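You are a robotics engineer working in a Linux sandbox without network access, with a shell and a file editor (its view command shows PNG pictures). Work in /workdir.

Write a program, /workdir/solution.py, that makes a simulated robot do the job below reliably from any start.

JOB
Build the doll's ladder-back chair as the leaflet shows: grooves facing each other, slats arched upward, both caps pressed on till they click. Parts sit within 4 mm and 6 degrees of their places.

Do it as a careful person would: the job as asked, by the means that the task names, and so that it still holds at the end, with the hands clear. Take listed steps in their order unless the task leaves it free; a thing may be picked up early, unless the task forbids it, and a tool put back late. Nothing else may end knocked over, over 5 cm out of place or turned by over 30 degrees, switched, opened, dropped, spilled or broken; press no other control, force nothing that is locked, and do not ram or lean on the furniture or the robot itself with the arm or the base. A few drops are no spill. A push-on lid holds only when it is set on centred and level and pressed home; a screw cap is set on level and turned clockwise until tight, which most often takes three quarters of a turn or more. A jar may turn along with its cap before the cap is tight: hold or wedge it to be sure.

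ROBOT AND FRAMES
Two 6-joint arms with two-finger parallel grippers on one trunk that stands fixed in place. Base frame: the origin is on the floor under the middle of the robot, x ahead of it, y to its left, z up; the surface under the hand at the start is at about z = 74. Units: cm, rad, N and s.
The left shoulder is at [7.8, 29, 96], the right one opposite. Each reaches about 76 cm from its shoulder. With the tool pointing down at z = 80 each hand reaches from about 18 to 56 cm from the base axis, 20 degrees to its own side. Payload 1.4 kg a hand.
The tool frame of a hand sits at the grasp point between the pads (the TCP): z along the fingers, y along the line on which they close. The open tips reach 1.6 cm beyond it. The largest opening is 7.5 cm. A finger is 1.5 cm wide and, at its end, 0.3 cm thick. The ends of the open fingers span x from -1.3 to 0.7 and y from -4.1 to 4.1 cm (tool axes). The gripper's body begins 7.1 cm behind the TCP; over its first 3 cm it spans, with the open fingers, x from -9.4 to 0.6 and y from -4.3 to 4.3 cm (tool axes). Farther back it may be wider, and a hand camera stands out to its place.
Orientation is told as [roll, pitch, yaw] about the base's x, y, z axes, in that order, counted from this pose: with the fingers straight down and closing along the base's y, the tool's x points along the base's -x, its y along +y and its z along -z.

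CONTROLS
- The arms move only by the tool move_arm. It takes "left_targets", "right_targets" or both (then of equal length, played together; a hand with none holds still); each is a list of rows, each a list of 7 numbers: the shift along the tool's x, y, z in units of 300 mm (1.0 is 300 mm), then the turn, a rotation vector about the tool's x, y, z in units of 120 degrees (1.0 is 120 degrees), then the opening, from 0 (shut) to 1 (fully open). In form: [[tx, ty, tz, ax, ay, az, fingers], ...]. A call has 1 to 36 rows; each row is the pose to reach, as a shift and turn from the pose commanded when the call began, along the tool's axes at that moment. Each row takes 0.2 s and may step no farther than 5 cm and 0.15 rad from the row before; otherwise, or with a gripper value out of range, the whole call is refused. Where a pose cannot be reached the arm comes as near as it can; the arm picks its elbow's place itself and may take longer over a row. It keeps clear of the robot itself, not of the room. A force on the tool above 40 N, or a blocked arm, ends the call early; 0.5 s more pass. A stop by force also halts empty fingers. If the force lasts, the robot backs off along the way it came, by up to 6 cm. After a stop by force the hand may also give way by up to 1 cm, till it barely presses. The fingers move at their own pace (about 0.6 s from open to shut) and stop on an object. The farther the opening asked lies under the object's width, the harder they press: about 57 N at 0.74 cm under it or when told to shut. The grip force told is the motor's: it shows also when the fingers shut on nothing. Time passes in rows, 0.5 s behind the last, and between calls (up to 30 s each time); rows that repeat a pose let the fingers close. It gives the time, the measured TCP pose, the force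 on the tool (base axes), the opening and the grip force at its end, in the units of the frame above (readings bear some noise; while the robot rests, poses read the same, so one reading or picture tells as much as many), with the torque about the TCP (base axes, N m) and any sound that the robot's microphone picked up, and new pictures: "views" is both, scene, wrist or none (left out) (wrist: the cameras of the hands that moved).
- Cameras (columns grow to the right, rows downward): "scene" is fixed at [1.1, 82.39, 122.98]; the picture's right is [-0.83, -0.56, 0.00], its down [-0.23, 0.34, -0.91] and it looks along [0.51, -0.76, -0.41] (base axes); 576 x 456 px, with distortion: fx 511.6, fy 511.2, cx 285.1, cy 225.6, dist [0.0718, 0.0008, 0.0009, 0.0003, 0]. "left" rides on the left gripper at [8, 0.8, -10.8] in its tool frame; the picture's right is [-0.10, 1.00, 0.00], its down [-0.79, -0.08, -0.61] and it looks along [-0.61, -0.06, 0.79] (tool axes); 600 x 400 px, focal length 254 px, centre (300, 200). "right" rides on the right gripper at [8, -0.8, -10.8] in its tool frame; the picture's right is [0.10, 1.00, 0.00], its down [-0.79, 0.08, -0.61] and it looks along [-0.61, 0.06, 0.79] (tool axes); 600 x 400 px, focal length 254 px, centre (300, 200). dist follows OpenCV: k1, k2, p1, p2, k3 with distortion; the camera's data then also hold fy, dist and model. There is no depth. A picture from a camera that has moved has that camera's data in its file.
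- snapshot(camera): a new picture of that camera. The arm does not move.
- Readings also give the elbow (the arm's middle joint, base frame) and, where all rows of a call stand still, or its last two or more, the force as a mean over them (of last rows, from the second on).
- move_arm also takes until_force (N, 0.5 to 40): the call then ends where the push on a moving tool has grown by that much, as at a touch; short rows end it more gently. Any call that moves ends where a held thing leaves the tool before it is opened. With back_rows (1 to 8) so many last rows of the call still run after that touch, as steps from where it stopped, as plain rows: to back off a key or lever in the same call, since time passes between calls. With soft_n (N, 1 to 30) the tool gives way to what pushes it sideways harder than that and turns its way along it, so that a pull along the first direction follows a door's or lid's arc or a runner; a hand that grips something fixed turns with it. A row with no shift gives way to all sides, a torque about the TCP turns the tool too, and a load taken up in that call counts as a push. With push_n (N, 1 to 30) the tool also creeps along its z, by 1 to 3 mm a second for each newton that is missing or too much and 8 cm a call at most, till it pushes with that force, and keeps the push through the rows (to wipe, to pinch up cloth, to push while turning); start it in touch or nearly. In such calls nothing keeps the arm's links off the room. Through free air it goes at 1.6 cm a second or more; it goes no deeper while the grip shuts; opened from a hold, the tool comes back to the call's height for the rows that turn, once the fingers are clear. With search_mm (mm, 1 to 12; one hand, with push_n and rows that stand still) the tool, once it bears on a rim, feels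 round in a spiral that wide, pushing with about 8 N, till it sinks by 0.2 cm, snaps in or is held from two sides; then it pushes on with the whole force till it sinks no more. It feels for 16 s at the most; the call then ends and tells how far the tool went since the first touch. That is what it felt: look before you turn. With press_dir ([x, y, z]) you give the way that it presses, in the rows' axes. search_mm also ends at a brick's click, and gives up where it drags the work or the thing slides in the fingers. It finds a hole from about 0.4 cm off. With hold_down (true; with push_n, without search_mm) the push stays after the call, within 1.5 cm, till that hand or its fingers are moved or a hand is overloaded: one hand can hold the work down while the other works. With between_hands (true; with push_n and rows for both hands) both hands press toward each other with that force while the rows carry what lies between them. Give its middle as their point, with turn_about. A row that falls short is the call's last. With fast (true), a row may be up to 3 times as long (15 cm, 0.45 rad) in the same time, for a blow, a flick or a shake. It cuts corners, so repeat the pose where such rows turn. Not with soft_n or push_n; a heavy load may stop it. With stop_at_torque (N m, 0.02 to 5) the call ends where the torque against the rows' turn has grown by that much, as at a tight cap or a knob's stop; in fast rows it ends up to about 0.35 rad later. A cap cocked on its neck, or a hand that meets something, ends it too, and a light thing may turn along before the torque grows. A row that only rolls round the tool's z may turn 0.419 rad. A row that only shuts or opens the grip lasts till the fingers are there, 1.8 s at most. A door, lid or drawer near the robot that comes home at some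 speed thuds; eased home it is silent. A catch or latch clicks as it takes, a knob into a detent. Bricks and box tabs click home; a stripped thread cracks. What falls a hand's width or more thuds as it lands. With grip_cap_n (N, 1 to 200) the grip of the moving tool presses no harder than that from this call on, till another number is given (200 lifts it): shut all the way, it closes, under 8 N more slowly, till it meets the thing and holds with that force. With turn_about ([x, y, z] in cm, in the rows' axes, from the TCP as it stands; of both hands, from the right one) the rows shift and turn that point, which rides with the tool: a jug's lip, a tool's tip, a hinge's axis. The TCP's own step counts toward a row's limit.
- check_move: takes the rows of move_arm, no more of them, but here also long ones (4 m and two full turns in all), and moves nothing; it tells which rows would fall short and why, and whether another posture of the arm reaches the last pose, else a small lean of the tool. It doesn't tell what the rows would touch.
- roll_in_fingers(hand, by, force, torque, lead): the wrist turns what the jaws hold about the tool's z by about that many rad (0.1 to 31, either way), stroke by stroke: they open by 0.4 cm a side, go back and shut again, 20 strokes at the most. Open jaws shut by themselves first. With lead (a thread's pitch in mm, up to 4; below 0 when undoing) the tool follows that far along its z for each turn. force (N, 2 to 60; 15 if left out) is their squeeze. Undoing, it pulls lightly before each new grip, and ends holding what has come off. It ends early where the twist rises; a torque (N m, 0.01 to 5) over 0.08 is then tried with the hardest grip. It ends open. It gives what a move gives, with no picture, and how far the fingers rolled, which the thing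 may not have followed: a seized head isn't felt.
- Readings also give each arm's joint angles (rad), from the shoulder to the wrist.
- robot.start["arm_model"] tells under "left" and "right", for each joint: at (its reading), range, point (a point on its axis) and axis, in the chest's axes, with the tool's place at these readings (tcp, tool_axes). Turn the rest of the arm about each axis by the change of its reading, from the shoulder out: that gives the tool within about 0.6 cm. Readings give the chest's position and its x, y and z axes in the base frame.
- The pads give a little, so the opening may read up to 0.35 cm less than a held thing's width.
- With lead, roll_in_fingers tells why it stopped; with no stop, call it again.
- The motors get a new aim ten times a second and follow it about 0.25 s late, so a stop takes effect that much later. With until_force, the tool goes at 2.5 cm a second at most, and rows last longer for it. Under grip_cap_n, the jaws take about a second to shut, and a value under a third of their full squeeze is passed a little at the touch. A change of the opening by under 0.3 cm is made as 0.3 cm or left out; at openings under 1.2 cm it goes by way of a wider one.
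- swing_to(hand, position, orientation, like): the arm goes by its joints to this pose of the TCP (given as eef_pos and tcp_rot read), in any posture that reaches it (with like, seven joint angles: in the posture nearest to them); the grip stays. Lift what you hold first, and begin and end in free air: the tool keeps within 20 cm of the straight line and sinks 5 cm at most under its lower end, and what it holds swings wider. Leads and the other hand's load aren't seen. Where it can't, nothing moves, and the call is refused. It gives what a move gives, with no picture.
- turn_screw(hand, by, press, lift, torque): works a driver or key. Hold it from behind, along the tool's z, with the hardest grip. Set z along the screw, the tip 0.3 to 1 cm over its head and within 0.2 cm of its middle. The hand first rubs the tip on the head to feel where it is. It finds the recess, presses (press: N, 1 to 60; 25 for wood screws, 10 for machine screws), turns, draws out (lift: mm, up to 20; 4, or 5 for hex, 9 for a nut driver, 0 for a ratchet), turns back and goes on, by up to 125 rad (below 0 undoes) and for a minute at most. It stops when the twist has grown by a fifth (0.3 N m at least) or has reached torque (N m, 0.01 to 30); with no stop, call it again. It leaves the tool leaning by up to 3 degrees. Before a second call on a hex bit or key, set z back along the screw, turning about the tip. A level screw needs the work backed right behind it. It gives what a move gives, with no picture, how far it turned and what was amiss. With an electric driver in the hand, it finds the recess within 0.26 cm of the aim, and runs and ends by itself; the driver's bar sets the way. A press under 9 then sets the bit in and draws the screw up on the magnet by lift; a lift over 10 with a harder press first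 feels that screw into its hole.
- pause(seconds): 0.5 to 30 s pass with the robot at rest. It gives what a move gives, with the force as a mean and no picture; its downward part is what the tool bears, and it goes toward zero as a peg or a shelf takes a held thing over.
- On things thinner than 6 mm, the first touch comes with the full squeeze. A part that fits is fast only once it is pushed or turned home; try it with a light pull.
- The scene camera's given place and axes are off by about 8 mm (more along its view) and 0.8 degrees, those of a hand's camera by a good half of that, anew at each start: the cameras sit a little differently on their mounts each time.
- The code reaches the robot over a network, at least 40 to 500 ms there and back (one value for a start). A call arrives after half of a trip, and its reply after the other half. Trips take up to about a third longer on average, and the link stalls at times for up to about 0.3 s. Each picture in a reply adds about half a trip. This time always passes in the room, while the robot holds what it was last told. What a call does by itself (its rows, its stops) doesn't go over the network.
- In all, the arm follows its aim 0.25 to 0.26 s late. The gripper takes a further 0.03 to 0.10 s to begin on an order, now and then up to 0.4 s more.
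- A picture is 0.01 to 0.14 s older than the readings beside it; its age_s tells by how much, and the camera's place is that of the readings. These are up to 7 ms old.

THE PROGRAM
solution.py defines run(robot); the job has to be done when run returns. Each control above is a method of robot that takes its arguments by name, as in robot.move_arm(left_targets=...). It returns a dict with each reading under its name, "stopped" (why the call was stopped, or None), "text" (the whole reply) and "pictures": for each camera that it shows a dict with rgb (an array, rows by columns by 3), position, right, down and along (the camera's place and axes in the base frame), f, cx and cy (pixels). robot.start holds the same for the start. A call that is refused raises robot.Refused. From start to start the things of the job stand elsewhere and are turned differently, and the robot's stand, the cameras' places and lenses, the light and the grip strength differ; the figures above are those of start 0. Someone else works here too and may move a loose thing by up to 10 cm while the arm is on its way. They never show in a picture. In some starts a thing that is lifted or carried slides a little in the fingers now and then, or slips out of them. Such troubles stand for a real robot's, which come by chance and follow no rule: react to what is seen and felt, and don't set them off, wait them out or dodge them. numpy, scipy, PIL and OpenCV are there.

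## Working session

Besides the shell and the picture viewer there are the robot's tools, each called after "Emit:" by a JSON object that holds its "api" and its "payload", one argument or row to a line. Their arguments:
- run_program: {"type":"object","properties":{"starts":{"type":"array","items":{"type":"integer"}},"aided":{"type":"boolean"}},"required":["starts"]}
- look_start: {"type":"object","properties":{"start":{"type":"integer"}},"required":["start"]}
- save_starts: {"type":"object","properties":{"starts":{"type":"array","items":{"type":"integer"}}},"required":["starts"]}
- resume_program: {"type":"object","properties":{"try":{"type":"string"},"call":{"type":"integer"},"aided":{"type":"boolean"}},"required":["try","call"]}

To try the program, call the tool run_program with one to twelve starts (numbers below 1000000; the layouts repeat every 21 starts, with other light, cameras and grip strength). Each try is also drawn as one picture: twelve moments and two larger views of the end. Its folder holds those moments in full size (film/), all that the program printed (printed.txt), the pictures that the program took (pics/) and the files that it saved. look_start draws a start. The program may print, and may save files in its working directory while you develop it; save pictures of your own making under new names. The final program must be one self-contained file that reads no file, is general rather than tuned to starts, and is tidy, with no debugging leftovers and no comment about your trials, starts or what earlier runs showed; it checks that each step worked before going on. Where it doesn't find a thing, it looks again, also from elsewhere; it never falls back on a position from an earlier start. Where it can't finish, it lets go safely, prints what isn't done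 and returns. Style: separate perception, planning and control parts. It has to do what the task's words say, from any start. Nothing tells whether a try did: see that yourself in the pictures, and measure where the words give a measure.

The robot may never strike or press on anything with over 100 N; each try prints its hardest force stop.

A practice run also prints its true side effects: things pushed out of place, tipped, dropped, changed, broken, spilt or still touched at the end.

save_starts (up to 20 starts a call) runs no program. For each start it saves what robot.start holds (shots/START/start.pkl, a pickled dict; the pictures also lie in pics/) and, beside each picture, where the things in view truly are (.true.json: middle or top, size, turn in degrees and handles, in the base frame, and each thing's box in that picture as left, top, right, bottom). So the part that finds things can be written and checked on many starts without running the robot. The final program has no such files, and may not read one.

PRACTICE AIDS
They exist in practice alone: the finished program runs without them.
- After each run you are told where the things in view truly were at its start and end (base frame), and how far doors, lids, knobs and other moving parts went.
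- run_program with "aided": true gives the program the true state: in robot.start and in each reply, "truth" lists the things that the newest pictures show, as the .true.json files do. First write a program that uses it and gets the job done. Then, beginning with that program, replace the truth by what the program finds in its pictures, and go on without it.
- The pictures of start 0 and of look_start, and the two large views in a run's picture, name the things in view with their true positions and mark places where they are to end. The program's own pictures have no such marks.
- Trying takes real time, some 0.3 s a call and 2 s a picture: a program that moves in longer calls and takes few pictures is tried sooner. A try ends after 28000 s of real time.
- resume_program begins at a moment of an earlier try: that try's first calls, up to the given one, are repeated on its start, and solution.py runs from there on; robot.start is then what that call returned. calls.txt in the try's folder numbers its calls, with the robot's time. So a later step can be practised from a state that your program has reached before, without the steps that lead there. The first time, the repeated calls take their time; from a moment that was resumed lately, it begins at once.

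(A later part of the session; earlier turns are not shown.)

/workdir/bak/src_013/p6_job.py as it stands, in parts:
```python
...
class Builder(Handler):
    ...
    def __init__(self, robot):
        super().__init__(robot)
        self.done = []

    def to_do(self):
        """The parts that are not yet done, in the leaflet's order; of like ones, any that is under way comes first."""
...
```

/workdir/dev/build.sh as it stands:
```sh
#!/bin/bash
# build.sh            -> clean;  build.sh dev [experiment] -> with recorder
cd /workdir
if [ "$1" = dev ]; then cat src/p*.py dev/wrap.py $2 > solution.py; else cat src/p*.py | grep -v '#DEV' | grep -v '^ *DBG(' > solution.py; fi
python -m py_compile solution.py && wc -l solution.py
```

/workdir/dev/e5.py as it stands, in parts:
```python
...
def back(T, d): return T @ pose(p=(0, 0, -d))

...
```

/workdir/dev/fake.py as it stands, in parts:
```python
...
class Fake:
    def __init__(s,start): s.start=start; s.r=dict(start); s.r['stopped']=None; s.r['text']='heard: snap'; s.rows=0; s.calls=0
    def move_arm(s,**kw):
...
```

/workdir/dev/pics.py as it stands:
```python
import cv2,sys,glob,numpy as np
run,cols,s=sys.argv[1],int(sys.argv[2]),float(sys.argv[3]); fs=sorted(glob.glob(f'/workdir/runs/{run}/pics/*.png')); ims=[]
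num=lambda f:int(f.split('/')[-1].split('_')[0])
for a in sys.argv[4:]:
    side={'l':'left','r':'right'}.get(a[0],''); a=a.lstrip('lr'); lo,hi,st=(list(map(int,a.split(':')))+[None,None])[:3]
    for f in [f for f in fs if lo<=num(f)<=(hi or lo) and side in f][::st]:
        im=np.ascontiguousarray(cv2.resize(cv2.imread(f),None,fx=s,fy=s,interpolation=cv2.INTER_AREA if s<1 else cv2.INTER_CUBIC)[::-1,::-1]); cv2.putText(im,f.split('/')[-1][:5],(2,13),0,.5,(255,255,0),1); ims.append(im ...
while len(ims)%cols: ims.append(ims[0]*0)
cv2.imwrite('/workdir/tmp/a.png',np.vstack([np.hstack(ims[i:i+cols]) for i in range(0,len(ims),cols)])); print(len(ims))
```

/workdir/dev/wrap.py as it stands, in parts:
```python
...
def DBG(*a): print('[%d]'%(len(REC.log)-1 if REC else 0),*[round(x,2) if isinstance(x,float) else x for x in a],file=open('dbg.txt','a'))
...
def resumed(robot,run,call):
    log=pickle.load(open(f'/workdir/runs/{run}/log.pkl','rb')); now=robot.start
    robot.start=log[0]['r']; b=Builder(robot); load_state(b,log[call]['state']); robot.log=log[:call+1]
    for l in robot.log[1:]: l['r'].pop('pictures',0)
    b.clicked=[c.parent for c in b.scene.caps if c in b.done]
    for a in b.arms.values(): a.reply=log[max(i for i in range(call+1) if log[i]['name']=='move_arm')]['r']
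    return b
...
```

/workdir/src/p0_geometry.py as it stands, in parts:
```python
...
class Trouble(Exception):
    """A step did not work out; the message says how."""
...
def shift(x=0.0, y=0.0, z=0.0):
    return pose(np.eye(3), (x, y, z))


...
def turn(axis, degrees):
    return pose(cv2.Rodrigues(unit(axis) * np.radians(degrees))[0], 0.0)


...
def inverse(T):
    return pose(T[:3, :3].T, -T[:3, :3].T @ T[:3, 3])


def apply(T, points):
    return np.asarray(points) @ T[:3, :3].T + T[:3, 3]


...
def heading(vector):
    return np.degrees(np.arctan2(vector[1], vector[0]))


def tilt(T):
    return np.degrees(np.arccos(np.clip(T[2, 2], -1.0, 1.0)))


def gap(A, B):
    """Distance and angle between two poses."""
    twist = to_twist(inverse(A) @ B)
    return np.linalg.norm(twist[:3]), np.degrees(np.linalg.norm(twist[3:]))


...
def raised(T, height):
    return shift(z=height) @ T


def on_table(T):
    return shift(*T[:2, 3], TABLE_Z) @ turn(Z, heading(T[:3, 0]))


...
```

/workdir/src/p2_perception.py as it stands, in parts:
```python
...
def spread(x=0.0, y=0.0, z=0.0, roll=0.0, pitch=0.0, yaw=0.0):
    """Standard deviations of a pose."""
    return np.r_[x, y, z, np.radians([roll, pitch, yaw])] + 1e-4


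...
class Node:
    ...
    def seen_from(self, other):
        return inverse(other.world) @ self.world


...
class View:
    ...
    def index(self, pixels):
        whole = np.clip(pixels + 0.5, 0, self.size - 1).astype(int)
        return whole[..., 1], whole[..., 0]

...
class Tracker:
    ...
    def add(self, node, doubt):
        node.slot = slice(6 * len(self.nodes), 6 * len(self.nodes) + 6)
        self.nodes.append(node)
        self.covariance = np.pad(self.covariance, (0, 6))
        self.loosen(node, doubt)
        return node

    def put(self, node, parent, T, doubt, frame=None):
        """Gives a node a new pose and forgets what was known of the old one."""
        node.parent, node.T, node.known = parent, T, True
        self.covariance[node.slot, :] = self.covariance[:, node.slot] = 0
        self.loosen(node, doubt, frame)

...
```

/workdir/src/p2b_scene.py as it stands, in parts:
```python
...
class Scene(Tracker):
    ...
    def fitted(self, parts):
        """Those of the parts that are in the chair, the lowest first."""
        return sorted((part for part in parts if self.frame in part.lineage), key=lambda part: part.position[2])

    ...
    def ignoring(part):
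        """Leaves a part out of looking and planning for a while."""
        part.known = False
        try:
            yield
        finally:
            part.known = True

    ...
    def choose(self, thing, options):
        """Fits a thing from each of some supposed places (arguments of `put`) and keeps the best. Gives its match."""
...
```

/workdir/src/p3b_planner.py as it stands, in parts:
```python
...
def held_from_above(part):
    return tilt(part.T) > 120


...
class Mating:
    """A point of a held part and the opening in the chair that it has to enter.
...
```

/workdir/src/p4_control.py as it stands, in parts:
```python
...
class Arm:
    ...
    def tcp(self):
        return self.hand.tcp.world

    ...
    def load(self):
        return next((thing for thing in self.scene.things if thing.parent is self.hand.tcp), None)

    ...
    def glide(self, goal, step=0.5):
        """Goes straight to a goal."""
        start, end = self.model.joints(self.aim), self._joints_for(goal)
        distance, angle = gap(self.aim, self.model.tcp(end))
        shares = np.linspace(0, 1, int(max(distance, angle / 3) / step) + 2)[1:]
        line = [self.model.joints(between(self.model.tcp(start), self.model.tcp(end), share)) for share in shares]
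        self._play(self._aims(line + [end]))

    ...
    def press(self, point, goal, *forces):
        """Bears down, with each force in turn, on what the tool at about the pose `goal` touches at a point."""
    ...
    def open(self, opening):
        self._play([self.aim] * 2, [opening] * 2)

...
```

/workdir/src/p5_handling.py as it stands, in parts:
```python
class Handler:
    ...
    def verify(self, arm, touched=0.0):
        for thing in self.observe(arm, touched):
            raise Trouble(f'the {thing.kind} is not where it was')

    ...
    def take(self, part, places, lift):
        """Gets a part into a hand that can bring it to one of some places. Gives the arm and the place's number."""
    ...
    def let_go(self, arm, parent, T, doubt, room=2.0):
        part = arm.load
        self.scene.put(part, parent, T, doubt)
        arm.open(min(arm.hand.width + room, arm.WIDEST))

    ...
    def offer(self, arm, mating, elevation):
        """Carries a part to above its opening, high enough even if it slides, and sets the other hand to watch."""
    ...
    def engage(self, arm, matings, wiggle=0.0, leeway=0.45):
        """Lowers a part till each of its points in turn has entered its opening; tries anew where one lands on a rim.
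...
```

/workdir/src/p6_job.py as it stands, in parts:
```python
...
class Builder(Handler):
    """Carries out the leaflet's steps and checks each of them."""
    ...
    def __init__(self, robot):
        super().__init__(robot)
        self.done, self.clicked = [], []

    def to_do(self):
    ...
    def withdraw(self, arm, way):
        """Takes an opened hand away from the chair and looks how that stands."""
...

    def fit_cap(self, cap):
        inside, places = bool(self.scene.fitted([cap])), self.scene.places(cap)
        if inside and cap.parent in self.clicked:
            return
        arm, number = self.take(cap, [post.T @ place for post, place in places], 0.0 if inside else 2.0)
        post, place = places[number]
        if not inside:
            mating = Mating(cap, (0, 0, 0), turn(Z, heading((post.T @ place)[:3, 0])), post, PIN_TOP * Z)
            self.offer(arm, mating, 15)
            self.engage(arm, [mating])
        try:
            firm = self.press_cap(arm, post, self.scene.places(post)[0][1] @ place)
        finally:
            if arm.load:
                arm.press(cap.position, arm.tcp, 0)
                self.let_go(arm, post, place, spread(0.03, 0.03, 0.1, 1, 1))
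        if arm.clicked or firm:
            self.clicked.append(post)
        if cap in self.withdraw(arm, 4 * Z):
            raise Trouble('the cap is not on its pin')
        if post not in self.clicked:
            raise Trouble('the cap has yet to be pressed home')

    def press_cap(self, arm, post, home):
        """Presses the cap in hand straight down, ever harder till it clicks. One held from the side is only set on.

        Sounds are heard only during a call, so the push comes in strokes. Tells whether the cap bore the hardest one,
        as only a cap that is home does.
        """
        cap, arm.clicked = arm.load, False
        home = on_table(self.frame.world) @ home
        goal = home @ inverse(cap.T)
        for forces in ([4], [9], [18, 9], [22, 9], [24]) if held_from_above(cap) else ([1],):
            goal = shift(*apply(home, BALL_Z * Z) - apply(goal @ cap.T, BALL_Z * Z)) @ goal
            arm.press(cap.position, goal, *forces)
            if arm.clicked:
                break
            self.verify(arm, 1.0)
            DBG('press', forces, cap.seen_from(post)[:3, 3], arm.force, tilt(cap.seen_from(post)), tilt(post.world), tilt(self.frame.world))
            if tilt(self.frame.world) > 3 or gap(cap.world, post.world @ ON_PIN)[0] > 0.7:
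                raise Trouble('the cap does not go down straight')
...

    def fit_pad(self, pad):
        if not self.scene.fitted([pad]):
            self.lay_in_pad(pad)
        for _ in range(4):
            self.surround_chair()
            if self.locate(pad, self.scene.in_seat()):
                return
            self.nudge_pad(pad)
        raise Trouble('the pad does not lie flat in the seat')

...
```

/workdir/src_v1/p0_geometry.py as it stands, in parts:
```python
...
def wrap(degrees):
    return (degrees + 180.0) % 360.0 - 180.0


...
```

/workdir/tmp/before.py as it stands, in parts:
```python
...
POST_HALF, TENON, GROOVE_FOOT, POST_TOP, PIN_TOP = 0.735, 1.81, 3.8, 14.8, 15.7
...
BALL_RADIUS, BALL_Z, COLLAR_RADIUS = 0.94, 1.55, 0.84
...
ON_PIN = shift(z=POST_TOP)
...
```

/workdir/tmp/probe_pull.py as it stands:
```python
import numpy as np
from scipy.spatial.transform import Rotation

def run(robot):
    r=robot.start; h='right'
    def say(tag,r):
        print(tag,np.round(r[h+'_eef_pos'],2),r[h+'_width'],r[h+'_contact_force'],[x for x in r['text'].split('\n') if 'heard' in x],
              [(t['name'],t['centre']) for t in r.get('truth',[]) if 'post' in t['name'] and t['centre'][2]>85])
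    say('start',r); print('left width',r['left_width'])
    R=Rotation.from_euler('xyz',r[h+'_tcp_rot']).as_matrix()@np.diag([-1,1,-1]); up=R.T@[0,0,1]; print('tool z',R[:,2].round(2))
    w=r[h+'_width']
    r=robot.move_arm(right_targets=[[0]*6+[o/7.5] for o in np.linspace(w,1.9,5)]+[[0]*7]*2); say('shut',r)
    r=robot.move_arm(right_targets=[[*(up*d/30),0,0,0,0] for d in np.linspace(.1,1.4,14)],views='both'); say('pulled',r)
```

Emit:
{"api": "resume_program", "payload": {
  "try": "041_start159",
  "call": 303,
  "aided": true
}}

```text
start 159: the program ran to its end; ended at 743 s after 2 calls; force stops 0; side effects: dollchair cap1 is still touched; picture: runs/042_start159/film.png
truly, at the start (base frame, cm): doll chair frame middle [55.2, -1.4, 78.2], turned 25.0 degrees; grooved post middle [52.5, 26.4, 82.6], turned -170.0 degrees; grooved post middle [53.8, -26.0, 82.6], turned 166.0 degrees; arched slat middle [37.8, 35.0, 76.6], turned -80.0 degrees; arched slat middle [44.7, 36.2, 76.6], turned -80.0 degrees; arched slat middle [51.5, 37.4, 76.6], turned -80.0 degrees; seat pad middle [45.9, -32.4, 75.7], turned -2.0 degrees; post cap middle [47.9, 23.4, 76.0], turned -14.0 degrees; post cap middle [49.0, -13.1, 75.2], turned -82.0 degrees; parts board middle [45.5, 31.3, 75.3], turned -80.0 degrees; parts board middle [46.6, -30.5, 75.3], turned -104.0 degrees
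truly, at the end (base frame, cm): doll chair frame middle [36.4, 1.2, 78.2], turned -74.0 degrees; grooved post middle [41.1, -1.9, 88.4], turned 106.0 degrees; grooved post middle [38.7, 6.2, 88.4], turned -74.0 degrees; arched slat middle [39.9, 2.2, 93.5], turned -74.0 degrees; arched slat middle [39.9, 2.2, 89.9], turned -74.0 degrees; arched slat middle [39.9, 2.1, 86.3], turned -74.0 degrees; seat pad middle [45.9, -32.3, 75.7], turned -2.0 degrees; post cap middle [47.7, 23.4, 76.0], turned -13.0 degrees; post cap middle [40.9, -2.0, 98.2], turned -57.0 degrees; leaflet middle [73.6, 0.9, 87.3], turned -90.0 degrees; parts board middle [46.5, -30.4, 75.3], turned -104.0 degrees; parts board middle [45.3, 31.3, 75.3], turned -80.0 degrees
start [40.67 -1.33 98.13] 3.69 [-0.3, -0.2, -0.4] [] [('grooved post', [41.1, -1.9, 88.4]), ('grooved post', [38.7, 6.2, 88.4]), ('post cap', [41.0, -1.8, 96.9])]
left width 0.0
tool z [ 0.22  0.34 -0.91]
shut [40.55 -1.41 97.94] 1.71 [0.4, -1.0, -0.4] [] [('grooved post', [41.1, -1.9, 88.4]), ('grooved post', [38.7, 6.2, 88.4]), ('post cap', [41.1, -1.8, 96.9])]
pulled [40.3  -1.55 99.24] 1.71 [-1.1, -0.1, -1.2] [] [('grooved post', [41.1, -1.9, 88.4]), ('grooved post', [38.7, 6.2, 88.4]), ('post cap', [40.9, -2.0, 98.2])]
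```

```bash
cd /workdir && cp solution.py tmp/probe_pull.py && cp bak/solution_041.py solution.py
```

```text
(no output)
```

```bash
cd /workdir && python3 dev/pics.py 041_start159 4 0.7 328:347; grep -n "def held_from_above" -A8 src/*.py; grep -n "cap" src/p1_models.py src/p3b_planner.py src/p2b_scene.py | cut -c1-190; grep -n "def give" -A12 src/p1b_kin.py; grep -n "TENON\b.*=\|PIN_TOP.*=\|ON_PIN.*=\|BALL_Z.*=" src/p1_models.py
```

```text
12
src/p3b_planner.py:66:def held_from_above(part):
src/p3b_planner.py-67-    return tilt(part.T) > 120
src/p3b_planner.py-68-
src/p3b_planner.py-69-
src/p3b_planner.py-70-def pokes_at(point):
src/p3b_planner.py-71-    """The ways of setting the shut fingertips on a point of a part."""
src/p3b_planner.py-72-    return [Grasp(tips_at(point, yaw, pitch), 0.0, 0.0, pitch / 30)
src/p3b_planner.py-73-            for yaw in (0, 90, 180, 270) for pitch in (10, 25, 40)]
src/p3b_planner.py-74-
src/p1_models.py:19:# Where the parts belong: posts, slats and pad in the frame, a cap on its post.
src/p3b_planner.py:29:    if kind == 'cap':
src/p3b_planner.py:38:    if kind == 'cap':
src/p3b_planner.py:63:    return all_grasps_for(kind) if kind == 'cap' else grasps_for(kind)
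src/p2b_scene.py:51:    if kind == 'cap':
src/p2b_scene.py:67:    MOST_OFF_COLOUR = {'post': 0.7, 'slat': 0.85, 'cap': 0.48, 'pad': 0.3}     # the shares that glare and blur explain
src/p2b_scene.py:71:        post, slat, cap = post_shape(), slat_shape(), CapShape()
src/p2b_scene.py:76:        self.caps = [self._new('cap', cap) for _ in range(2)]
src/p2b_scene.py:143:        elif part.kind == 'cap':
src/p2b_scene.py:156:        return np.linalg.norm(apply(T, centre) - centre), tilt(T) if part.kind == 'cap' else gap(T, np.eye(4))[1]
src/p2b_scene.py:185:        places = dict(self.places(part)).items() if part.kind == 'cap' else self.places(part)
55:    def give(self, q, force, point):
56-        """How far the joints' aims must lead for the hand to push with a force at a point."""
57-        torques = [np.cross(point - F[:3, 3], force) @ F[:3, :3] @ axis for F, axis in zip(self.frames(q), self.AXES)]
58-        return np.array(torques) / self.STIFFNESS
59-
60-    def outward(self, point):
61-        """The heading from the shoulder to a point."""
62-        return heading(np.asarray(point)[:2] - self.base[:2])
12:POST_HALF, TENON, GROOVE_FOOT, POST_TOP, PIN_TOP = 0.735, 1.81, 3.8, 14.8, 15.7
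14:BALL_RADIUS, BALL_Z, COLLAR_RADIUS = 0.94, 1.55, 0.84
24:ON_PIN = shift(z=POST_TOP)
161:    shape.box((-tenon, tenon), (-tenon, tenon), (0, TENON), rings=[0])
```

View /workdir/tmp/a.png

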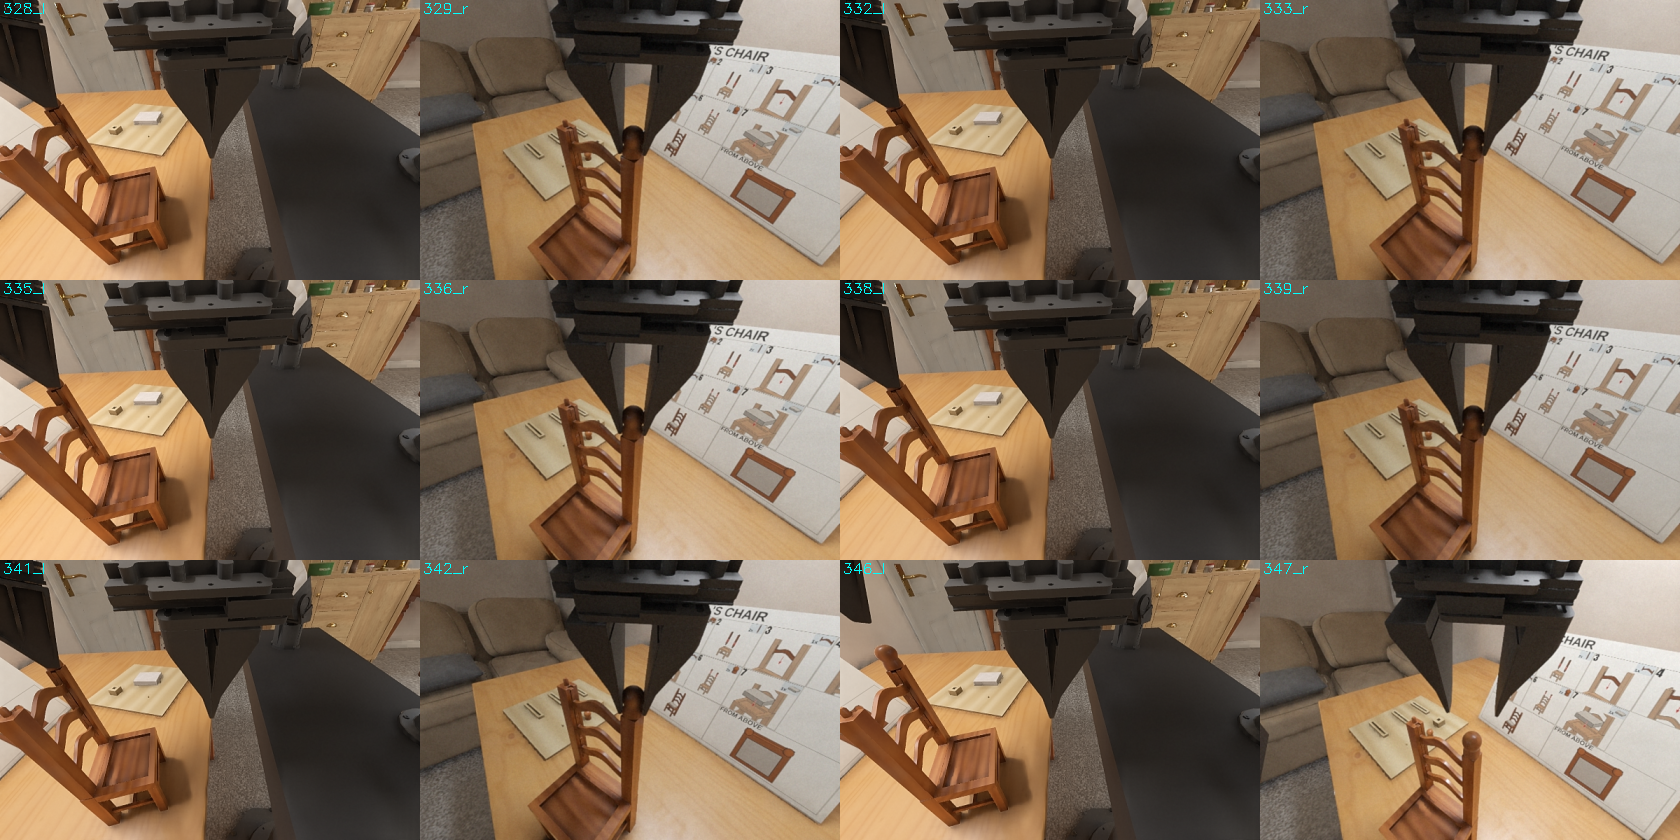

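```bash
cd /workdir && for r in runs/037_* runs/038_*; do echo "$(basename $r): $(grep -E "\] (press|cap )|heard: snap" $r/dbg.txt | sed -E 's/^\[[0-9]+\] +//; s/press (\[[0-9, ]+\]) \[[^]]*\] \[ *([-0-9.]+) +([-0-9.]+) +([-0-9.]+) *\].*/\1=\4/; s/cap (l|r)[a-z]+ \[ *[-0-9.]+ +[-0-9.]+ +[-0-9.]+ +([-0-9.]+) +([-0-9.]+) .*/|\1/; s/heard: snap/SNAP/' | tr '\n' ' ' | cut -c1-230)"; done
```

```text
037_start124: |l [4]=5. [9]=8.5 SNAP |r [4]=5.2 [9]=8.5 SNAP 
037_start125: |l [4]=6.6 [9]=10. SNAP |l [4]=3.2 [9]=9.7 SNAP 
037_start126: |r [4]=3.1 [9]=7.1 SNAP |l [4]=4.1 [9]=9.5 SNAP 
037_start127: |l [4]=5.3 [9]=8. SNAP |r [4]=2.6 [9]=9.1 SNAP 
037_start128: |r [4]=2.9 [9]=7.9 SNAP |l [4]=5.1 [9]=7.3 SNAP 
037_start129: |r [4]=3.6 [9]=9.1 SNAP |l |l [1]=2.8 |l [4]=4.5 [9]=9.2 SNAP 
037_start130: |l [4]=4.6 [9]=8.3 SNAP |r [4]=4.6 [9]=7.6 SNAP 
037_start131: |l [4]=3.9 [9]=8.5 SNAP |r [4]=4.7 [9]=10.5 SNAP 
037_start132: |r [4]=5.1 [9]=8.3 SNAP |l [4]=4.3 [9]=8.6 SNAP 
037_start133: |l [4]=5.1 [9]=8.9 SNAP |r |r [4]=3.4 [9]=8.9 SNAP 
037_start134: |r [4]=3.8 [9]=8.1 SNAP |l |l |l [4]=5. [9]=8.1 SNAP 
037_start135: |r [4]=4.2 [9]=9.1 SNAP |l [4]=5.7 [9]=8.9 SNAP 
038_start136: |l [4]=5.7 [9]=8.8 SNAP |r [4]=3.5 [9]=8.5 SNAP 
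038_start137: |l [4]=4.3 [9]=8.8 SNAP |r [4]=5.6 [9]=7.6 SNAP 
038_start138: |r [4]=4.1 [9]=8.6 SNAP |l [4]=3.8 [9]=6.8 SNAP 
038_start139: |r [4]=2.3 [9]=7.3 SNAP |l [4]=5.1 [9]=8.9 SNAP 
038_start140: |r [4]=3.5 [9]=7.6 SNAP |l [4]=4.7 [9]=8.4 SNAP 
038_start141: |r |l [4]=5.6 [9]=9.5 SNAP |l [4]=3.2 [9]=9.1 SNAP 
038_start142: |r [4]=3.5 [9]=9. SNAP |l [4]=4.3 [9]=11.4 SNAP 
038_start143: |l [4]=4.3 [9]=8.9 SNAP |r [4]=0.9 [9]=8.3 SNAP 
038_start144: |r [4]=4.9 [9]=10.1 SNAP |l |l [4]=5.7 [9]=9.4 SNAP 
038_start145: |l [4]=5.4 [9]=7.9 SNAP |r [4]=4.4 [9]=7.7 SNAP 
038_start146: |l [4]=4.7 [9]=8.4 SNAP |l [4]=3.1 [9]=8. SNAP 
038_start147: |r [4]=5.6 [9]=8.6 SNAP |l |l [1]=3. SNAP |l [4]=3.9 [9]=8.4 [18, 9]=8. [23, 9]=7. [28]=25. |l [4]=3.4 [9]=9.8 [18, 9]=10. [23, 9]=10. [28]=27. |l [4]=3.8 [9]=9.5 [18, 9]=9.9 [23, 9]=9.1 |l [4]=4.3 [9]=8.5 [18, 9]=10.1 [23, 9]=8.6
```

```bash
cd /workdir && cmp solution.py bak/solution_041.py && python3 - <<'E'
import cv2,numpy as np
P='runs/041_start159/pics/'
def crop(n,cx,cy,r=45):
    im=cv2.imread(P+n+'.png')[::-1,::-1]; im=cv2.resize(np.ascontiguousarray(im[cy-r:cy+r,max(cx-r,0):max(cx-r,0)+2*r]),(320,320),interpolation=cv2.INTER_CUBIC)
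    im=(255*(im/255.)**0.65).astype(np.uint8); cv2.putText(im,n,(3,14),0,.5,(255,255,0),1); return im
rows=[[crop(n+'_left',78,150) for n in ('325','328','335','341','346')],
      [crop(n+'_right',303,215) for n in ('309','323','329','336','342')],
      [crop(n+'_left',298,215) for n in ('358','371','374','377','380')]]
cv2.imwrite('tmp/zoom159.png',np.vstack([np.hstack(r) for r in rows]))
E
sed -n 1,64p src/p3b_planner.py; sed -n 132,235p src/p2b_scene.py; sed -n 38,62p src/p2b_scene.py
```

```text
# =============================================================================
# Planning
# =============================================================================

# The tool's pose in the part's frame, the width held, the opening beforehand, how much it is disliked,
# and how far the shutting fingers lean the part over.
Grasp = namedtuple('Grasp', 'T width opening cost lean', defaults=[np.eye(4)])


def tips_at(point, yaw, pitch):
    """The tool's pose with the lowest corner of the fingertips at the height of a point, and centred over it."""
    return tool_pose(np.add(point, 0.6 * abs(np.sin(np.radians(pitch))) * Z), yaw, pitch) @ shift(z=-1.6)


def grasps_for(kind):
    """The grasps from above, by which a part is put in and pressed home."""
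    if kind == 'frame':
        rims = [((m * 4.43, -0.7), 90, 1.15) for m in (-1, 1)] + [((0, -3.97), 0, 0.8), ((0, 3.26), 0, 2.22)]
        return [Grasp(tips_at((*spot, RECESS_Z + 0.06), yaw + flip, pitch), width, width + 2.2, abs(pitch - 14) / 20)
                for spot, yaw, width in rims for flip in (0, 180) for pitch in (8, 20, 32)]
    if kind == 'post':
        return [Grasp(tool_pose(height * Z, yaw, pitch), 1.5, 4.2, abs(pitch - 34) / 12 + 4 * (yaw != 180))
                for yaw in (0, 90, 180, 270) for pitch, height in ((25, 11.0), (34, 10.2), (42, 10.2), (50, 10.2))]
    if kind == 'slat':
        return [Grasp(way @ tips_at((0.5, 0, 1.8), 0, pitch), 0.4, 2.6, pitch / 20 + abs(lean) / 2, turn(X, lean))
                for way in EITHER_WAY for pitch in (15, 22, 29, 36, 43) for lean in (0, -6, 6, -12, 12)]
    if kind == 'cap':
        return [Grasp(tool_pose(BALL_Z * Z, yaw, pitch) @ shift(x=0.15, z=-0.6), 1.85, 4.0, abs(pitch - 25) / 20)
                for yaw in range(0, 360, 20) for pitch in (5, 15, 25, 35, 45)]
    return [Grasp(way @ tips_at((0, 0, 1.05), 0, pitch), 5.5, 7.5, abs(pitch - 10) / 20)
            for way in EITHER_WAY for pitch in (-20, -10, 0, 10, 20, 30)]


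def side_grasps_for(kind):
    """The grasps by which a part that lies on its side is taken up."""
    if kind == 'cap':
        return [Grasp(tool_pose(BALL_Z * Z, yaw, pitch) @ shift(x=0.15, z=-out), 1.85, 4.0, cost + abs(pitch) / 30)
                for yaw in range(0, 360, 20) for pitch in (-105, -90, -75, -60, -45, 70, 80, 90, 100, 115)
                for out, cost in ((1.0, 2), (1.35, 20))]
    if kind == 'post':
        spots = [roll @ shift(z=height) @ turn(Y, 90) @ way
                 for roll in turned(90) for height in (3.2, 5) for way in EITHER_WAY]
        width, depth, most_lean = 1.5, 0.55, 15
    elif kind == 'slat':
        flank = shift(1.9, 0, slat_band(1.9).mean()) @ turn(Y, 28)
        spots = [way @ flank @ turn(X, face) for way in EITHER_WAY for face in (-90, 90)]
        width, depth, most_lean = 1.1, 0.2, 8
    else:
        return []
    return [Grasp(spot @ tips_at(-depth * Z, 0, pitch), width, width + 1.8, abs(pitch) / 15 + abs(lean) / 4,
                  spot @ turn(X, lean) @ inverse(spot))
            for spot in spots for pitch in (-15, 0, 15, 27, 37, 45) for lean in (0, -most_lean, most_lean)]


def all_grasps_for(kind):
    return grasps_for(kind) + side_grasps_for(kind)


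def final_grasps_for(kind):
    """The grasps by which a part can be brought to its place."""
    return all_grasps_for(kind) if kind == 'cap' else grasps_for(kind)


    def vacant(self, part, places):
        """Those of the places (host and pose in it) that no other part of this kind takes up."""
        others = [thing for thing in self.known() if thing.kind == part.kind and thing is not part]
        return [(host, T) for host, T in places
                if host.known and not any(other.parent is host and gap(other.T, T)[0] < 2.5 for other in others)]

    def places(self, part):
        """Where a part may go in the chair as it stands: pairs of a host and a pose in it."""
        if part.kind == 'post':
            places = self.vacant(part, [(self.frame, socket) for socket in SOCKETS])
        elif part.kind == 'cap':
            places = self.vacant(part, [(post, T) for post in self.fitted(self.posts) for T in turned(20, ON_PIN)])
        else:
            place = RUNGS[(self.fitted(self.slats) + [part]).index(part)] if part.kind == 'slat' else SEAT
            places = [(self.frame, place @ way) for way in EITHER_WAY]
        if self.fitted([part]):
            return [min(places, key=lambda place: np.dot(gap(place[0].world @ place[1], part.world), (100, 1)))]
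        return places

    def misfit(self, part):
        """How far, and by what angle, a part in the chair is from its place."""
        (host, place), centre = self.places(part)[0], part.shape.centre
        T = inverse(place) @ part.seen_from(host)
        return np.linalg.norm(apply(T, centre) - centre), tilt(T) if part.kind == 'cap' else gap(T, np.eye(4))[1]

    def in_grooves(self, slat):
        """The poses at which a slat could have come to rest between the posts."""
        (frame, lowest), doubt = self.places(slat)[0], spread(0.1, 0.1, 0.3, 1, 1.5, 1)
        heights = np.arange(0, GROOVES_TOP[2, 3] - lowest[2, 3] - 0.4, 0.7)
        return [(frame, raised(lowest, height), doubt) for height in heights]

    def in_seat(self):
        """The poses at which the pad could have come to rest: flat in the recess, or with one edge on its rim."""
        options = [(self.frame, SEAT, spread(0.04, 0.04, 0.02, 0.3, 0.3, 0.5))]
        for way, overlap in itertools.product((X, -X, Y, -Y), (0.2, 0.6, 1.1)):
            half = abs(way) @ (PAD_X, PAD_Y, 0)
            slope = turn(np.cross(way, Z), np.degrees((SEAT_Z - RECESS_Z) / (2 * half - overlap)))
            doubt = spread(*0.04 + 0.15 * abs(way[:2]), 0.02, 0.4, 0.4, 1.0)
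            options.append((self.frame, SEAT @ shift(*overlap * way) @ about(-half * way, slope), doubt))
        return options

    def _niches(self, part):
        """The holders, and the places in the chair, that a lost part could have fallen into."""
        holders = [(host, T @ roll, spread(0.6, 0.15, 0.4, 5, 7, 4))
                   for host, T in self.vacant(part, self.holders.get(part.kind, []))
                   for roll in turned(90 if part.kind == 'post' else 360)]
        if not self.frame.known or part in self.setting:
            return holders
        if part.kind == 'slat':
            return holders + (self.in_grooves(part) if len(self.fitted(self.posts)) == 2 else [])
        if part.kind == 'pad':
            return self.in_seat()
        places = dict(self.places(part)).items() if part.kind == 'cap' else self.places(part)
        return holders + [(host, T, spread(0.1, 0.1, 0.4, 3, 3, 3)) for host, T in places]

    def _unexplained(self, view):
        """The pixels that show neither a hand nor a thing that is known."""
        mask = np.zeros(view.image.shape[:2], np.uint8)
        to_camera = inverse(view.camera.world)
        for node in self.blockers():
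            for solid in node.shape.solids if node.kind != 'board' else ():
                points = apply(node.world, solid)
                if apply(to_camera, points)[:, 2].min() > 1:
                    cv2.fillConvexPoly(mask, cv2.convexHull(view.project(points)[0].round().astype(np.int32)), 1)
        return cv2.dilate(mask, np.ones((5, 5))) == 0

    def _spots(self, thing, step, within):
        """Points on all that a thing could rest on, up to some distance from where it was last."""
        spots = corners(np.arange(26, 80 if thing.kind == 'leaflet' else 68, step), np.arange(-62, 62, step), [TABLE_Z])
        spots = spots[np.linalg.norm(spots[:, :2] - thing.centre[:2], axis=1) < within]
        spots[:, 2] = self.ground(spots)
        if thing in self.setting:
            return spots[spots[:, 2] == TABLE_Z]
        on_seat = (np.linalg.norm(spots - self.frame.position, axis=1) < 5) & self.frame.known
        return np.vstack([spots, spots[on_seat] + (SEAT_Z + RECESS_Z) / 2 * Z])

    def _sightings(self, views, pattern, spots):
        """The spots at which a pattern stands out in the views, each with how clearly."""
        tints = {view: np.where(self._unexplained(view), view.tints[pattern.tint], np.nan) for view in views}

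        def contrasts(view, points):
            pixels, shown = view.project(points)
            values = np.where(shown, tints[view][view.index(pixels)], np.nan)
            return np.tanh(1.5 * (values[..., 0] - values[..., 1]))

        scores = []
        for yaw in pattern.yaws:
            probes = spots[:, None, None] + apply(turn(Z, yaw), pattern.probes)
            contrast = np.hstack([contrasts(view, probes) for view in views])
            count = np.maximum(np.isfinite(contrast).sum(1) + 1, 0.7 * len(pattern.probes))
            scores.append(np.nansum(contrast, 1) / count)
        scores, sightings = np.array(scores), []
        while scores.size and scores.max() > 0.3 and len(sightings) < 8:
            k, best = np.unravel_index(scores.argmax(), scores.shape)
            close = np.linalg.norm(spots - spots[best], axis=1) < np.abs(pattern.probes[..., :2]).max()
            close &= spots[:, 2] == spots[best, 2]
            middle = spots[close & (scores[k] > 0.95 * scores[k, best])].mean(0)
            sightings.append((scores[k, best], shift(*middle[:2], spots[best, 2]) @ turn(Z, pattern.yaws[k])))
            scores[:, close] = 0
        return sightings

    def choose(self, thing, options):
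        """Fits a thing from each of some supposed places (arguments of `put`) and keeps the best. Gives its match."""
        probes = border_probes(12.25, 12.25, BOARD_TOP, 1.6, 5)
        return [Pattern('board', probes, range(0, 90, 6), 1.2, turned(90), flat(1, 4))]
    if kind == 'leaflet':
        probes = [[(0, y, z) for z in (1.5, -1.5)] for y in np.linspace(-17, 17, 8)]
        probes += [[(0, m * (LEAFLET_HALF + out), z) for out in (-1.5, 1.5)] for m in (-1, 1) for z in (2, 4, 6)]
        doubt = spread(0.8, 0.8, 0.1, 0, 3, 3)
        return [Pattern('pad', apply(LEAFLET_LEAN, probes), range(-20, 21, 4), 1.2, [np.eye(4)], doubt)]
    if kind == 'frame':
        probes = border_probes(4.7, 4.7, SEAT_Z, 1.4, 4)
        return [Pattern('wood', probes, range(0, 90, 15), 1.0, turned(30), flat(1.6, 9))]
    if kind == 'pad':
        probes = border_probes(PAD_X, PAD_Y, 1.3, 1.0, 3)
        return [Pattern('pad', probes, range(0, 180, 15), 0.8, turned(45, span=180), flat(0.7, 12))]
    if kind == 'cap':
        rests = [np.eye(4)] + turned(45, shift(-1.25, 0, COLLAR_RADIUS) @ turn(Y, 86))
        probes = np.stack([circle(0.3, 1.2, 10), circle(2.0, 1.2, 10)], 1)
        return [Pattern('wood', probes, [0], 0.4, rests, flat(0.5, 15))]
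    if kind == 'post':
        return [post_pattern(slope, askew) for slope in (0, 12, 25, 38, 52)]
    xs = np.linspace(-3.3, 3.3, 7)
    middle, lying = np.c_[xs, 0 * xs, slat_band(xs).mean(0)], shift(0, -1.8, 0.2) @ turn(X, -90)
    return [Pattern('wood', strip_probes(apply(rest, middle), 1.3 * rest[:3, 2], 1.4 * X),
                    range(0, span, 12), 0.5, [rest], askew)
            for rest, span in ((lying, 360), (np.eye(4), 180))]
```

View /workdir/tmp/zoom159.png

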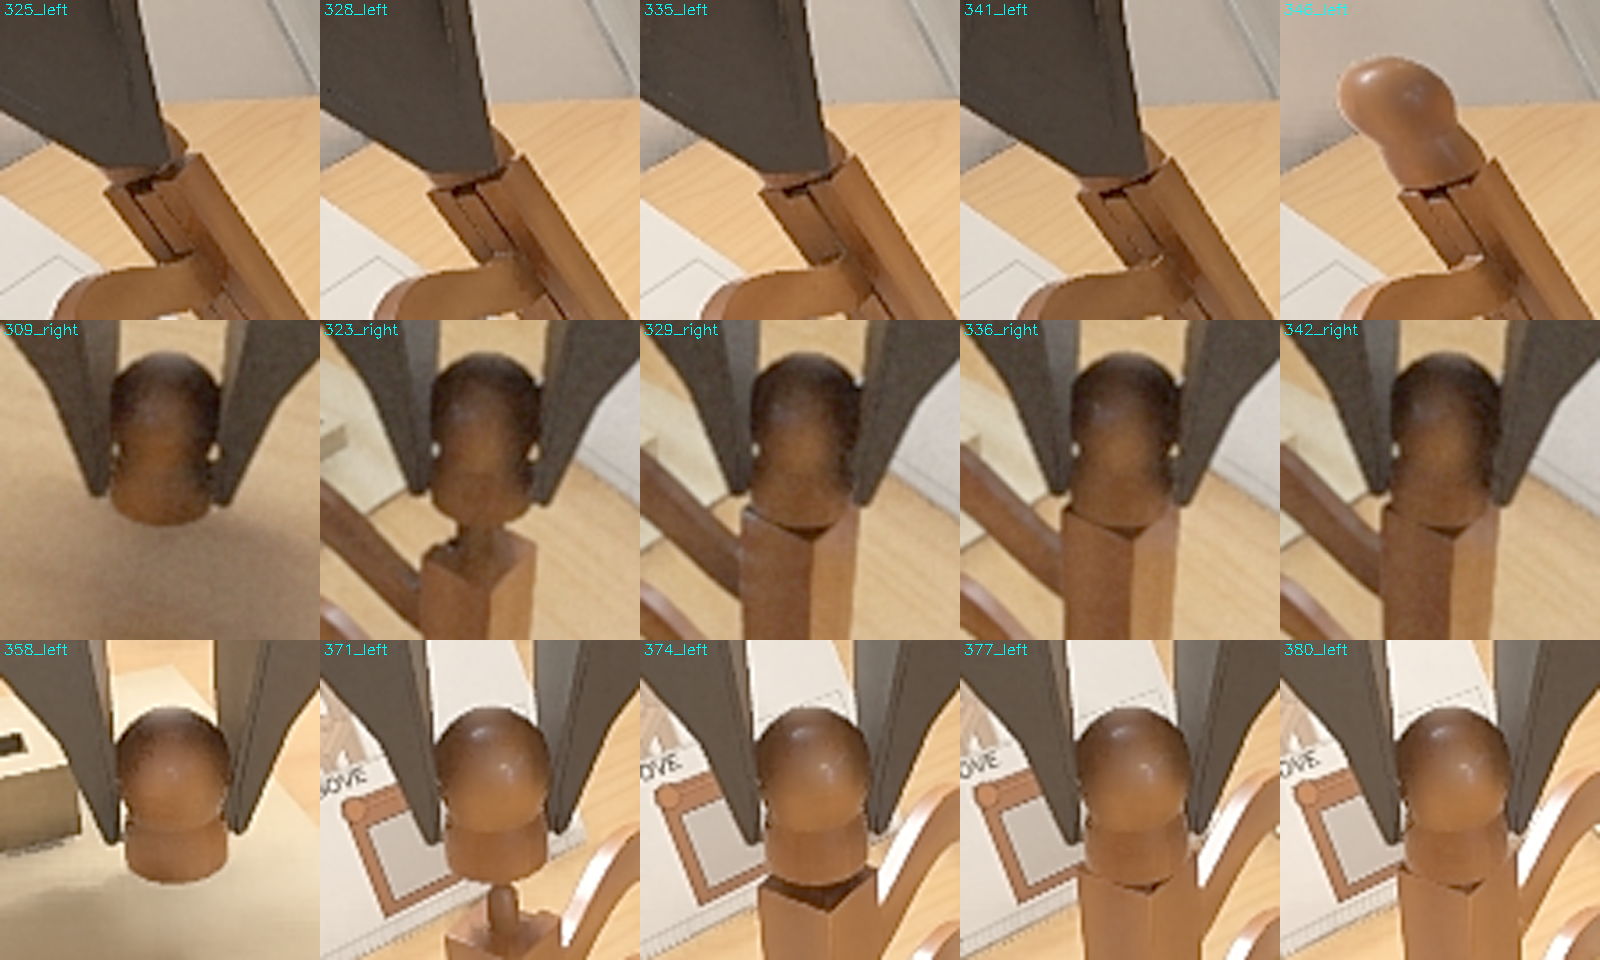

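```bash
cd /workdir && sed -n 84,131p src/p2b_scene.py; sed -n 234,262p src/p2b_scene.py; for f in put loosen track match; do awk "/    def $f\(/{p=1;print;next} p&&/^    (def|@)|^class|^def/{exit} p" src/p2_perception.py; done; cat runs/0{2,3,4}*/dbg.txt | grep -o "heard: .*" | cut -c1-50 | sort | uniq -c; grep -nE "\] (press|cap |grip|DOWN|TROUBLE)|heard" runs/038_start147/dbg.txt | sed -n '/cap right/,$p' | cut -c1-130 | head -24
```

```text
            self.loosen(part, spread(0.04, 0.04, 0.03, 1 if part.kind == 'slat' else 0.3, 0.3, 0.7))
        self.decoys = []        # places that looked like a part from afar but not from close by

    def _new(self, kind, shape):
        self.things.append(self.add(Node(kind, shape=shape), spread()))
        return self.things[-1]

    def known(self):
        return [thing for thing in self.things if thing.known]

    def family(self, head):
        """A thing and all that rides on it."""
        return [thing for thing in self.things if head in thing.lineage]

    def fitted(self, parts):
        """Those of the parts that are in the chair, the lowest first."""
        return sorted((part for part in parts if self.frame in part.lineage), key=lambda part: part.position[2])

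    def forget(self, head):
        for thing in self.family(head):
            thing.known = False
            self.doubted.discard(thing)
        head.parent, head.T = None, head.world

    @staticmethod
    @contextmanager
    def ignoring(part):
        """Leaves a part out of looking and planning for a while."""
        part.known = False
        try:
            yield
        finally:
            part.known = True

    def distrust(self, part):
        """Notes that a loose part was not to be had where it seemed to be."""
        if not part.held:
            self.decoys.append(part.centre)
            self.forget(part)

    def ground(self, points):
        """The height of the table or board under each point."""
        height = np.full(np.shape(points)[:-1], TABLE_Z)
        for board in self.boards:
            if board.known:
                over = (np.abs(apply(inverse(board.world), points)[..., :2]) < (12, 12.5)).all(-1)
                height = np.where(over, TABLE_Z + BOARD_TOP, height)
        return height
    def choose(self, thing, options):
        """Fits a thing from each of some supposed places (arguments of `put`) and keeps the best. Gives its match."""
        before, views, family, outcomes = self.save(), list(self.views.values()), self.family(thing), []
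        for number, option in enumerate(options):
            self.restore(before)
            self.put(thing, *option)
            for member in family:
                member.known = True
            for view in sorted(views, key=lambda view: np.linalg.norm(view.camera.position - thing.position)):
                self.fit([view], family)
            outcomes.append((self.evidence(views, family), -number, self.save()))
        _, number, state = max(outcomes)
        self.restore(state)
        matches = [self.match([view], member) for view in views for member in family]
        matches = [match for match in matches if match is not None]
        return (np.mean(matches) + min(matches)) / 2 if matches else 0.0, -number

    def gauge(self, part):
        """Finds how a part sits in the fingers, however far it may have slid down in them."""
        tool, before = part.parent, self.save()
        outcomes = []
        for drop in np.arange(0, self.overhang(part), 0.9):
            self.restore(before)
            part.T = inverse(tool.world) @ raised(part.world, -drop)
            self.jolt(part, 4)
            self.fit(self.views.values(), [part])
            outcomes.append(((self.match(self.views.values(), part) or 0.0) + 0.04 * (drop == 0), -drop, self.save()))
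        DBG('gauge', np.array([outcome[0] for outcome in outcomes]))
        self.restore(max(outcomes)[2] if max(outcomes)[0] > self.SURE_MATCH else before)
    def put(self, node, parent, T, doubt, frame=None):
        """Gives a node a new pose and forgets what was known of the old one."""
        node.parent, node.T, node.known = parent, T, True
        self.covariance[node.slot, :] = self.covariance[:, node.slot] = 0
        self.loosen(node, doubt, frame)

    def loosen(self, node, doubt, frame=None):
        """Allows that a node has moved, along and about the axes of `frame` (its own if none)."""
        F = np.eye(4) if frame is None else inverse(node.world) @ frame
        A = np.kron(np.eye(2), F[:3, :3])
        A[:3, 3:] = np.cross(F[:3, 3], F[:3, :3].T).T
        self.covariance[node.slot, node.slot] += A * doubt ** 2 @ A.T

    def track(self, things):
        """Fits the things in the current views, the clearest first. Returns those that are not where they should be."""
        groups, matches, earlier = {}, {}, []
        for trace in self.traces(self.views.values(), things):
            groups.setdefault((trace.view, trace.thing.lineage[-1]), {})[trace.thing] = trace.weights.sum()
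        self.report = []  #DEV
        for (view, _), group in sorted(groups.items(), key=lambda item: -sum(item[1].values())):
            for thing, match in self._confirm(view, list(group), earlier).items():
                matches.setdefault(thing, []).append(match)
                earlier += [(view, [thing])] * int(match > self.SURE_MATCH)
        astray = {thing for thing, found in matches.items()
                  if max(found) < self.SURE_MATCH and min(found) + max(found) < self.FAIR_MATCH + self.SURE_MATCH}
        self.doubted |= astray
        return astray

    def match(self, views, thing):
        """The share of a thing's outline that the views confirm; None if too little of it shows."""
        traces = self.traces(views, [thing])
        length = sum(trace.weights.sum() for trace in traces)
        return sum(trace.confirmed() for trace in traces) / length if length > self.ENOUGH_OUTLINE else None

     96 heard: snap
      1 heard: thud
      1 heard: thud | stopped in row 14 (left hand): the h
      1 heard: thud | stopped in row 17 (left hand): the h
      1 heard: thud | stopped in row 20 (right hand): the 
      1 heard: thud | stopped in row 24 (left hand): the h
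      1 heard: thud | stopped in row 27 (left hand): the h
113:[282] cap right [ -0.3   -0.25   2.03 -53.38 146.67  11.83] 0.0
117:[289] grip 1.7 [-0.2 -0.7  1.1]
124:[307] DOWN [ 0.01 -0.01 -0.53] [ 1.6  0.8 -0.6] caL66
125:[310] press [4] [-0.03  0.07 14.96] [1.2 1.2 5.6] 0.49 0.06 0.1
126:[313] press [9] [-0.03  0.08 14.95] [0.3 0.3 8.6] 1.07 0.51 0.26
127:[314]     heard: snap
128:[319] cap left [ -0.19  -0.34   2.03 -78.71 136.34  17.45] 0.0
132:[327] grip 1.7 [-0.2  0.1  1. ]
134:[331]     heard: thud | stopped in row 14 (left hand): the held thing left the tool; the commanded pose is now the measured on
135:[331] TROUBLE the cap has slipped out 
146:[341] cap left [ -0.99   0.     1.75   0.   110.     0.  ] 0.0
150:[349] grip 1.68 [0.2 1.3 0.5]
157:[369] DOWN [ 0.02 -0.03 -0.55] [-0.4  0.5  0.6] caR65
158:[372] press [1] [-0.02 -0.05 14.96] [ 0.8 -0.3  3. ] 0.44 0.44 0.21
159:[374]     heard: snap
160:[377] TROUBLE the cap has yet to be pressed home 
169:[388] cap left [ -0.39   0.     2.03   0.   155.     0.  ] 0.0
172:[396] grip 1.68 [1.2 0.7 0.4]
173:[399] press [4] [-0.08 -0.08 15.02] [0.  0.7 3.9] 0.9 0.22 0.11
174:[402] press [9] [-0.1  -0.09 15.03] [1.6 0.  8.4] 1.22 0.36 0.16
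175:[405] press [18, 9] [-0.13 -0.09 15.05] [-0.3  0.5  8. ] 1.37 0.39 0.2
176:[408] press [23, 9] [-0.15 -0.1  15.06] [-0.5  1.1  7. ] 1.57 0.32 0.19
177:[411] press [28] [-0.17 -0.13 13.91] [ 1.1  0.5 25. ] 1.91 0.5 0.36
179:[412] TROUBLE stopped in row 1 (left hand): the force on the tool passed its limit at 40 N (the readings are from after the st
```

```bash
cd /workdir && python3 - <<'E'
p='src/p6_job.py'; s=open(p).read()
a=s.index('    def fit_cap(self, cap):'); b=s.index('    def fit_pad(self, pad):')
new='''    def fit_cap(self, cap):
        inside, places = bool(self.scene.fitted([cap])), self.scene.places(cap)
        if inside and cap.parent in self.capped:
            return
        for arm in self.arms.values():
            arm.clicked = False
        arm, number = self.take(cap, [post.T @ place for post, place in places], 0.0 if inside else 2.0)
        post, place = places[number]
        self.capped.discard(post)
        if not inside:
            mating = Mating(cap, (0, 0, 0), turn(Z, heading((post.T @ place)[:3, 0])), post, PIN_TOP * Z)
            self.offer(arm, mating, 15)
            self.engage(arm, [mating])
        try:
            self.press_cap(arm, post, self.scene.places(post)[0][1] @ place)
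            fast = arm.clicked or (inside and self.tug(arm, post))
        finally:
            if arm.load:
                arm.press(cap.position, arm.tcp, 0)
                self.let_go(arm, post, place, spread(0.03, 0.03, 0.1, 1, 1))
        if fast or arm.clicked:
            self.capped.add(post)
        if cap in self.withdraw(arm, 4 * Z):
            raise Trouble('the cap is not on its pin')
        if post not in self.capped:
            raise Trouble('the cap has yet to be pressed home')

    def press_cap(self, arm, post, home):
        """Presses the cap in hand straight down, ever harder till it clicks. One held from the side is only set on.

        Sounds are heard only during a call, so the push comes in strokes.
        """
        cap, home = arm.load, on_table(self.frame.world) @ home
        goal = home @ inverse(cap.T)
        for forces in ([4], [9], [18, 9], [22, 9]) if held_from_above(cap) else ([1],):
            goal = shift(*apply(home, BALL_Z * Z) - apply(goal @ cap.T, BALL_Z * Z)) @ goal
            arm.press(cap.position, goal, *forces)
            if arm.clicked:
                return
            self.verify(arm, 1.0)
            DBG('press', forces, cap.seen_from(post)[:3, 3], arm.force, tilt(cap.seen_from(post)), tilt(post.world), tilt(self.frame.world))
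            if tilt(self.frame.world) > 3 or gap(cap.world, post.world @ ON_PIN)[0] > 0.7:
                raise Trouble('the cap does not go down straight')

    def tug(self, arm, post):
        """Lifts the cap in hand a little and sets it back. Tells whether it is fast, so that its post came along."""
        scene, start, socket = self.scene, arm.tcp, self.scene.places(post)[0][1]
        doubt = spread(0.03, 0.03, 0.15, 0.7, 0.7, 1.5)
        arm.press(arm.load.position, start, 0)
        arm.glide(raised(start, 0.9), 0.15)
        with scene.ignoring(post):
            self.verify(arm, 1.0)
        scene.choose(post, [(self.frame, raised(socket, height), doubt) for height in (0, 0.35, 0.7)])
        rise = post.T[2, 3] - socket[2, 3]
        DBG('tug', float(rise), float(arm.tcp[2, 3] - start[2, 3]), arm.load.seen_from(post)[:3, 3], arm.force)
        arm.glide(start, 0.15)
        arm.press(arm.load.position, start, 6)
        scene.put(post, self.frame, socket, doubt)
        self.verify(arm, 1.0)
        return rise > 0.25

'''
s=s[:a]+new+s[b:]
s=s.replace("        self.done, self.clicked = [], []\n","        self.done = []\n        self.capped = set()     # the posts whose caps are known to be fast\n")
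open(p,'w').write(s)
p='dev/wrap.py'; s=open(p).read()
open(p,'w').write(s.replace("b.clicked=[c.parent for c in b.scene.caps if c in b.done]","b.capped={c.parent for c in b.scene.caps if c in b.done}"))
E
grep -n "clicked\|capped" src/*.py | cut -c1-140
cat > dev/x_tug.py <<'E'
_press=Builder.press_cap
def _press2(self,arm,post,home):
    if held_from_above(arm.load):
        arm.press(arm.load.position,on_table(self.frame.world)@home@inverse(arm.load.T),4); self.verify(arm,1.0)
        print('loose ->',self.tug(arm,post),end='; ')
    _press(self,arm,post,home)
    if arm.clicked:
        self.verify(arm,1.0); print('fast ->',self.tug(arm,post))
Builder.press_cap=_press2
E
dev/build.sh dev dev/x_tug.py; python3 -c "import solution"
```

```text
src/p4_control.py:22:        self.clicked = False                # whether something was heard to click home
src/p4_control.py:73:        self.clicked |= bool(re.search(r'heard:.*(snap|click)', self.reply['text']))
src/p6_job.py:15:        self.capped = set()     # the posts whose caps are known to be fast
src/p6_job.py:149:        if inside and cap.parent in self.capped:
src/p6_job.py:152:            arm.clicked = False
src/p6_job.py:155:        self.capped.discard(post)
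src/p6_job.py:162:            fast = arm.clicked or (inside and self.tug(arm, post))
src/p6_job.py:167:        if fast or arm.clicked:
src/p6_job.py:168:            self.capped.add(post)
src/p6_job.py:171:        if post not in self.capped:
src/p6_job.py:184:            if arm.clicked:
2611 solution.py
```

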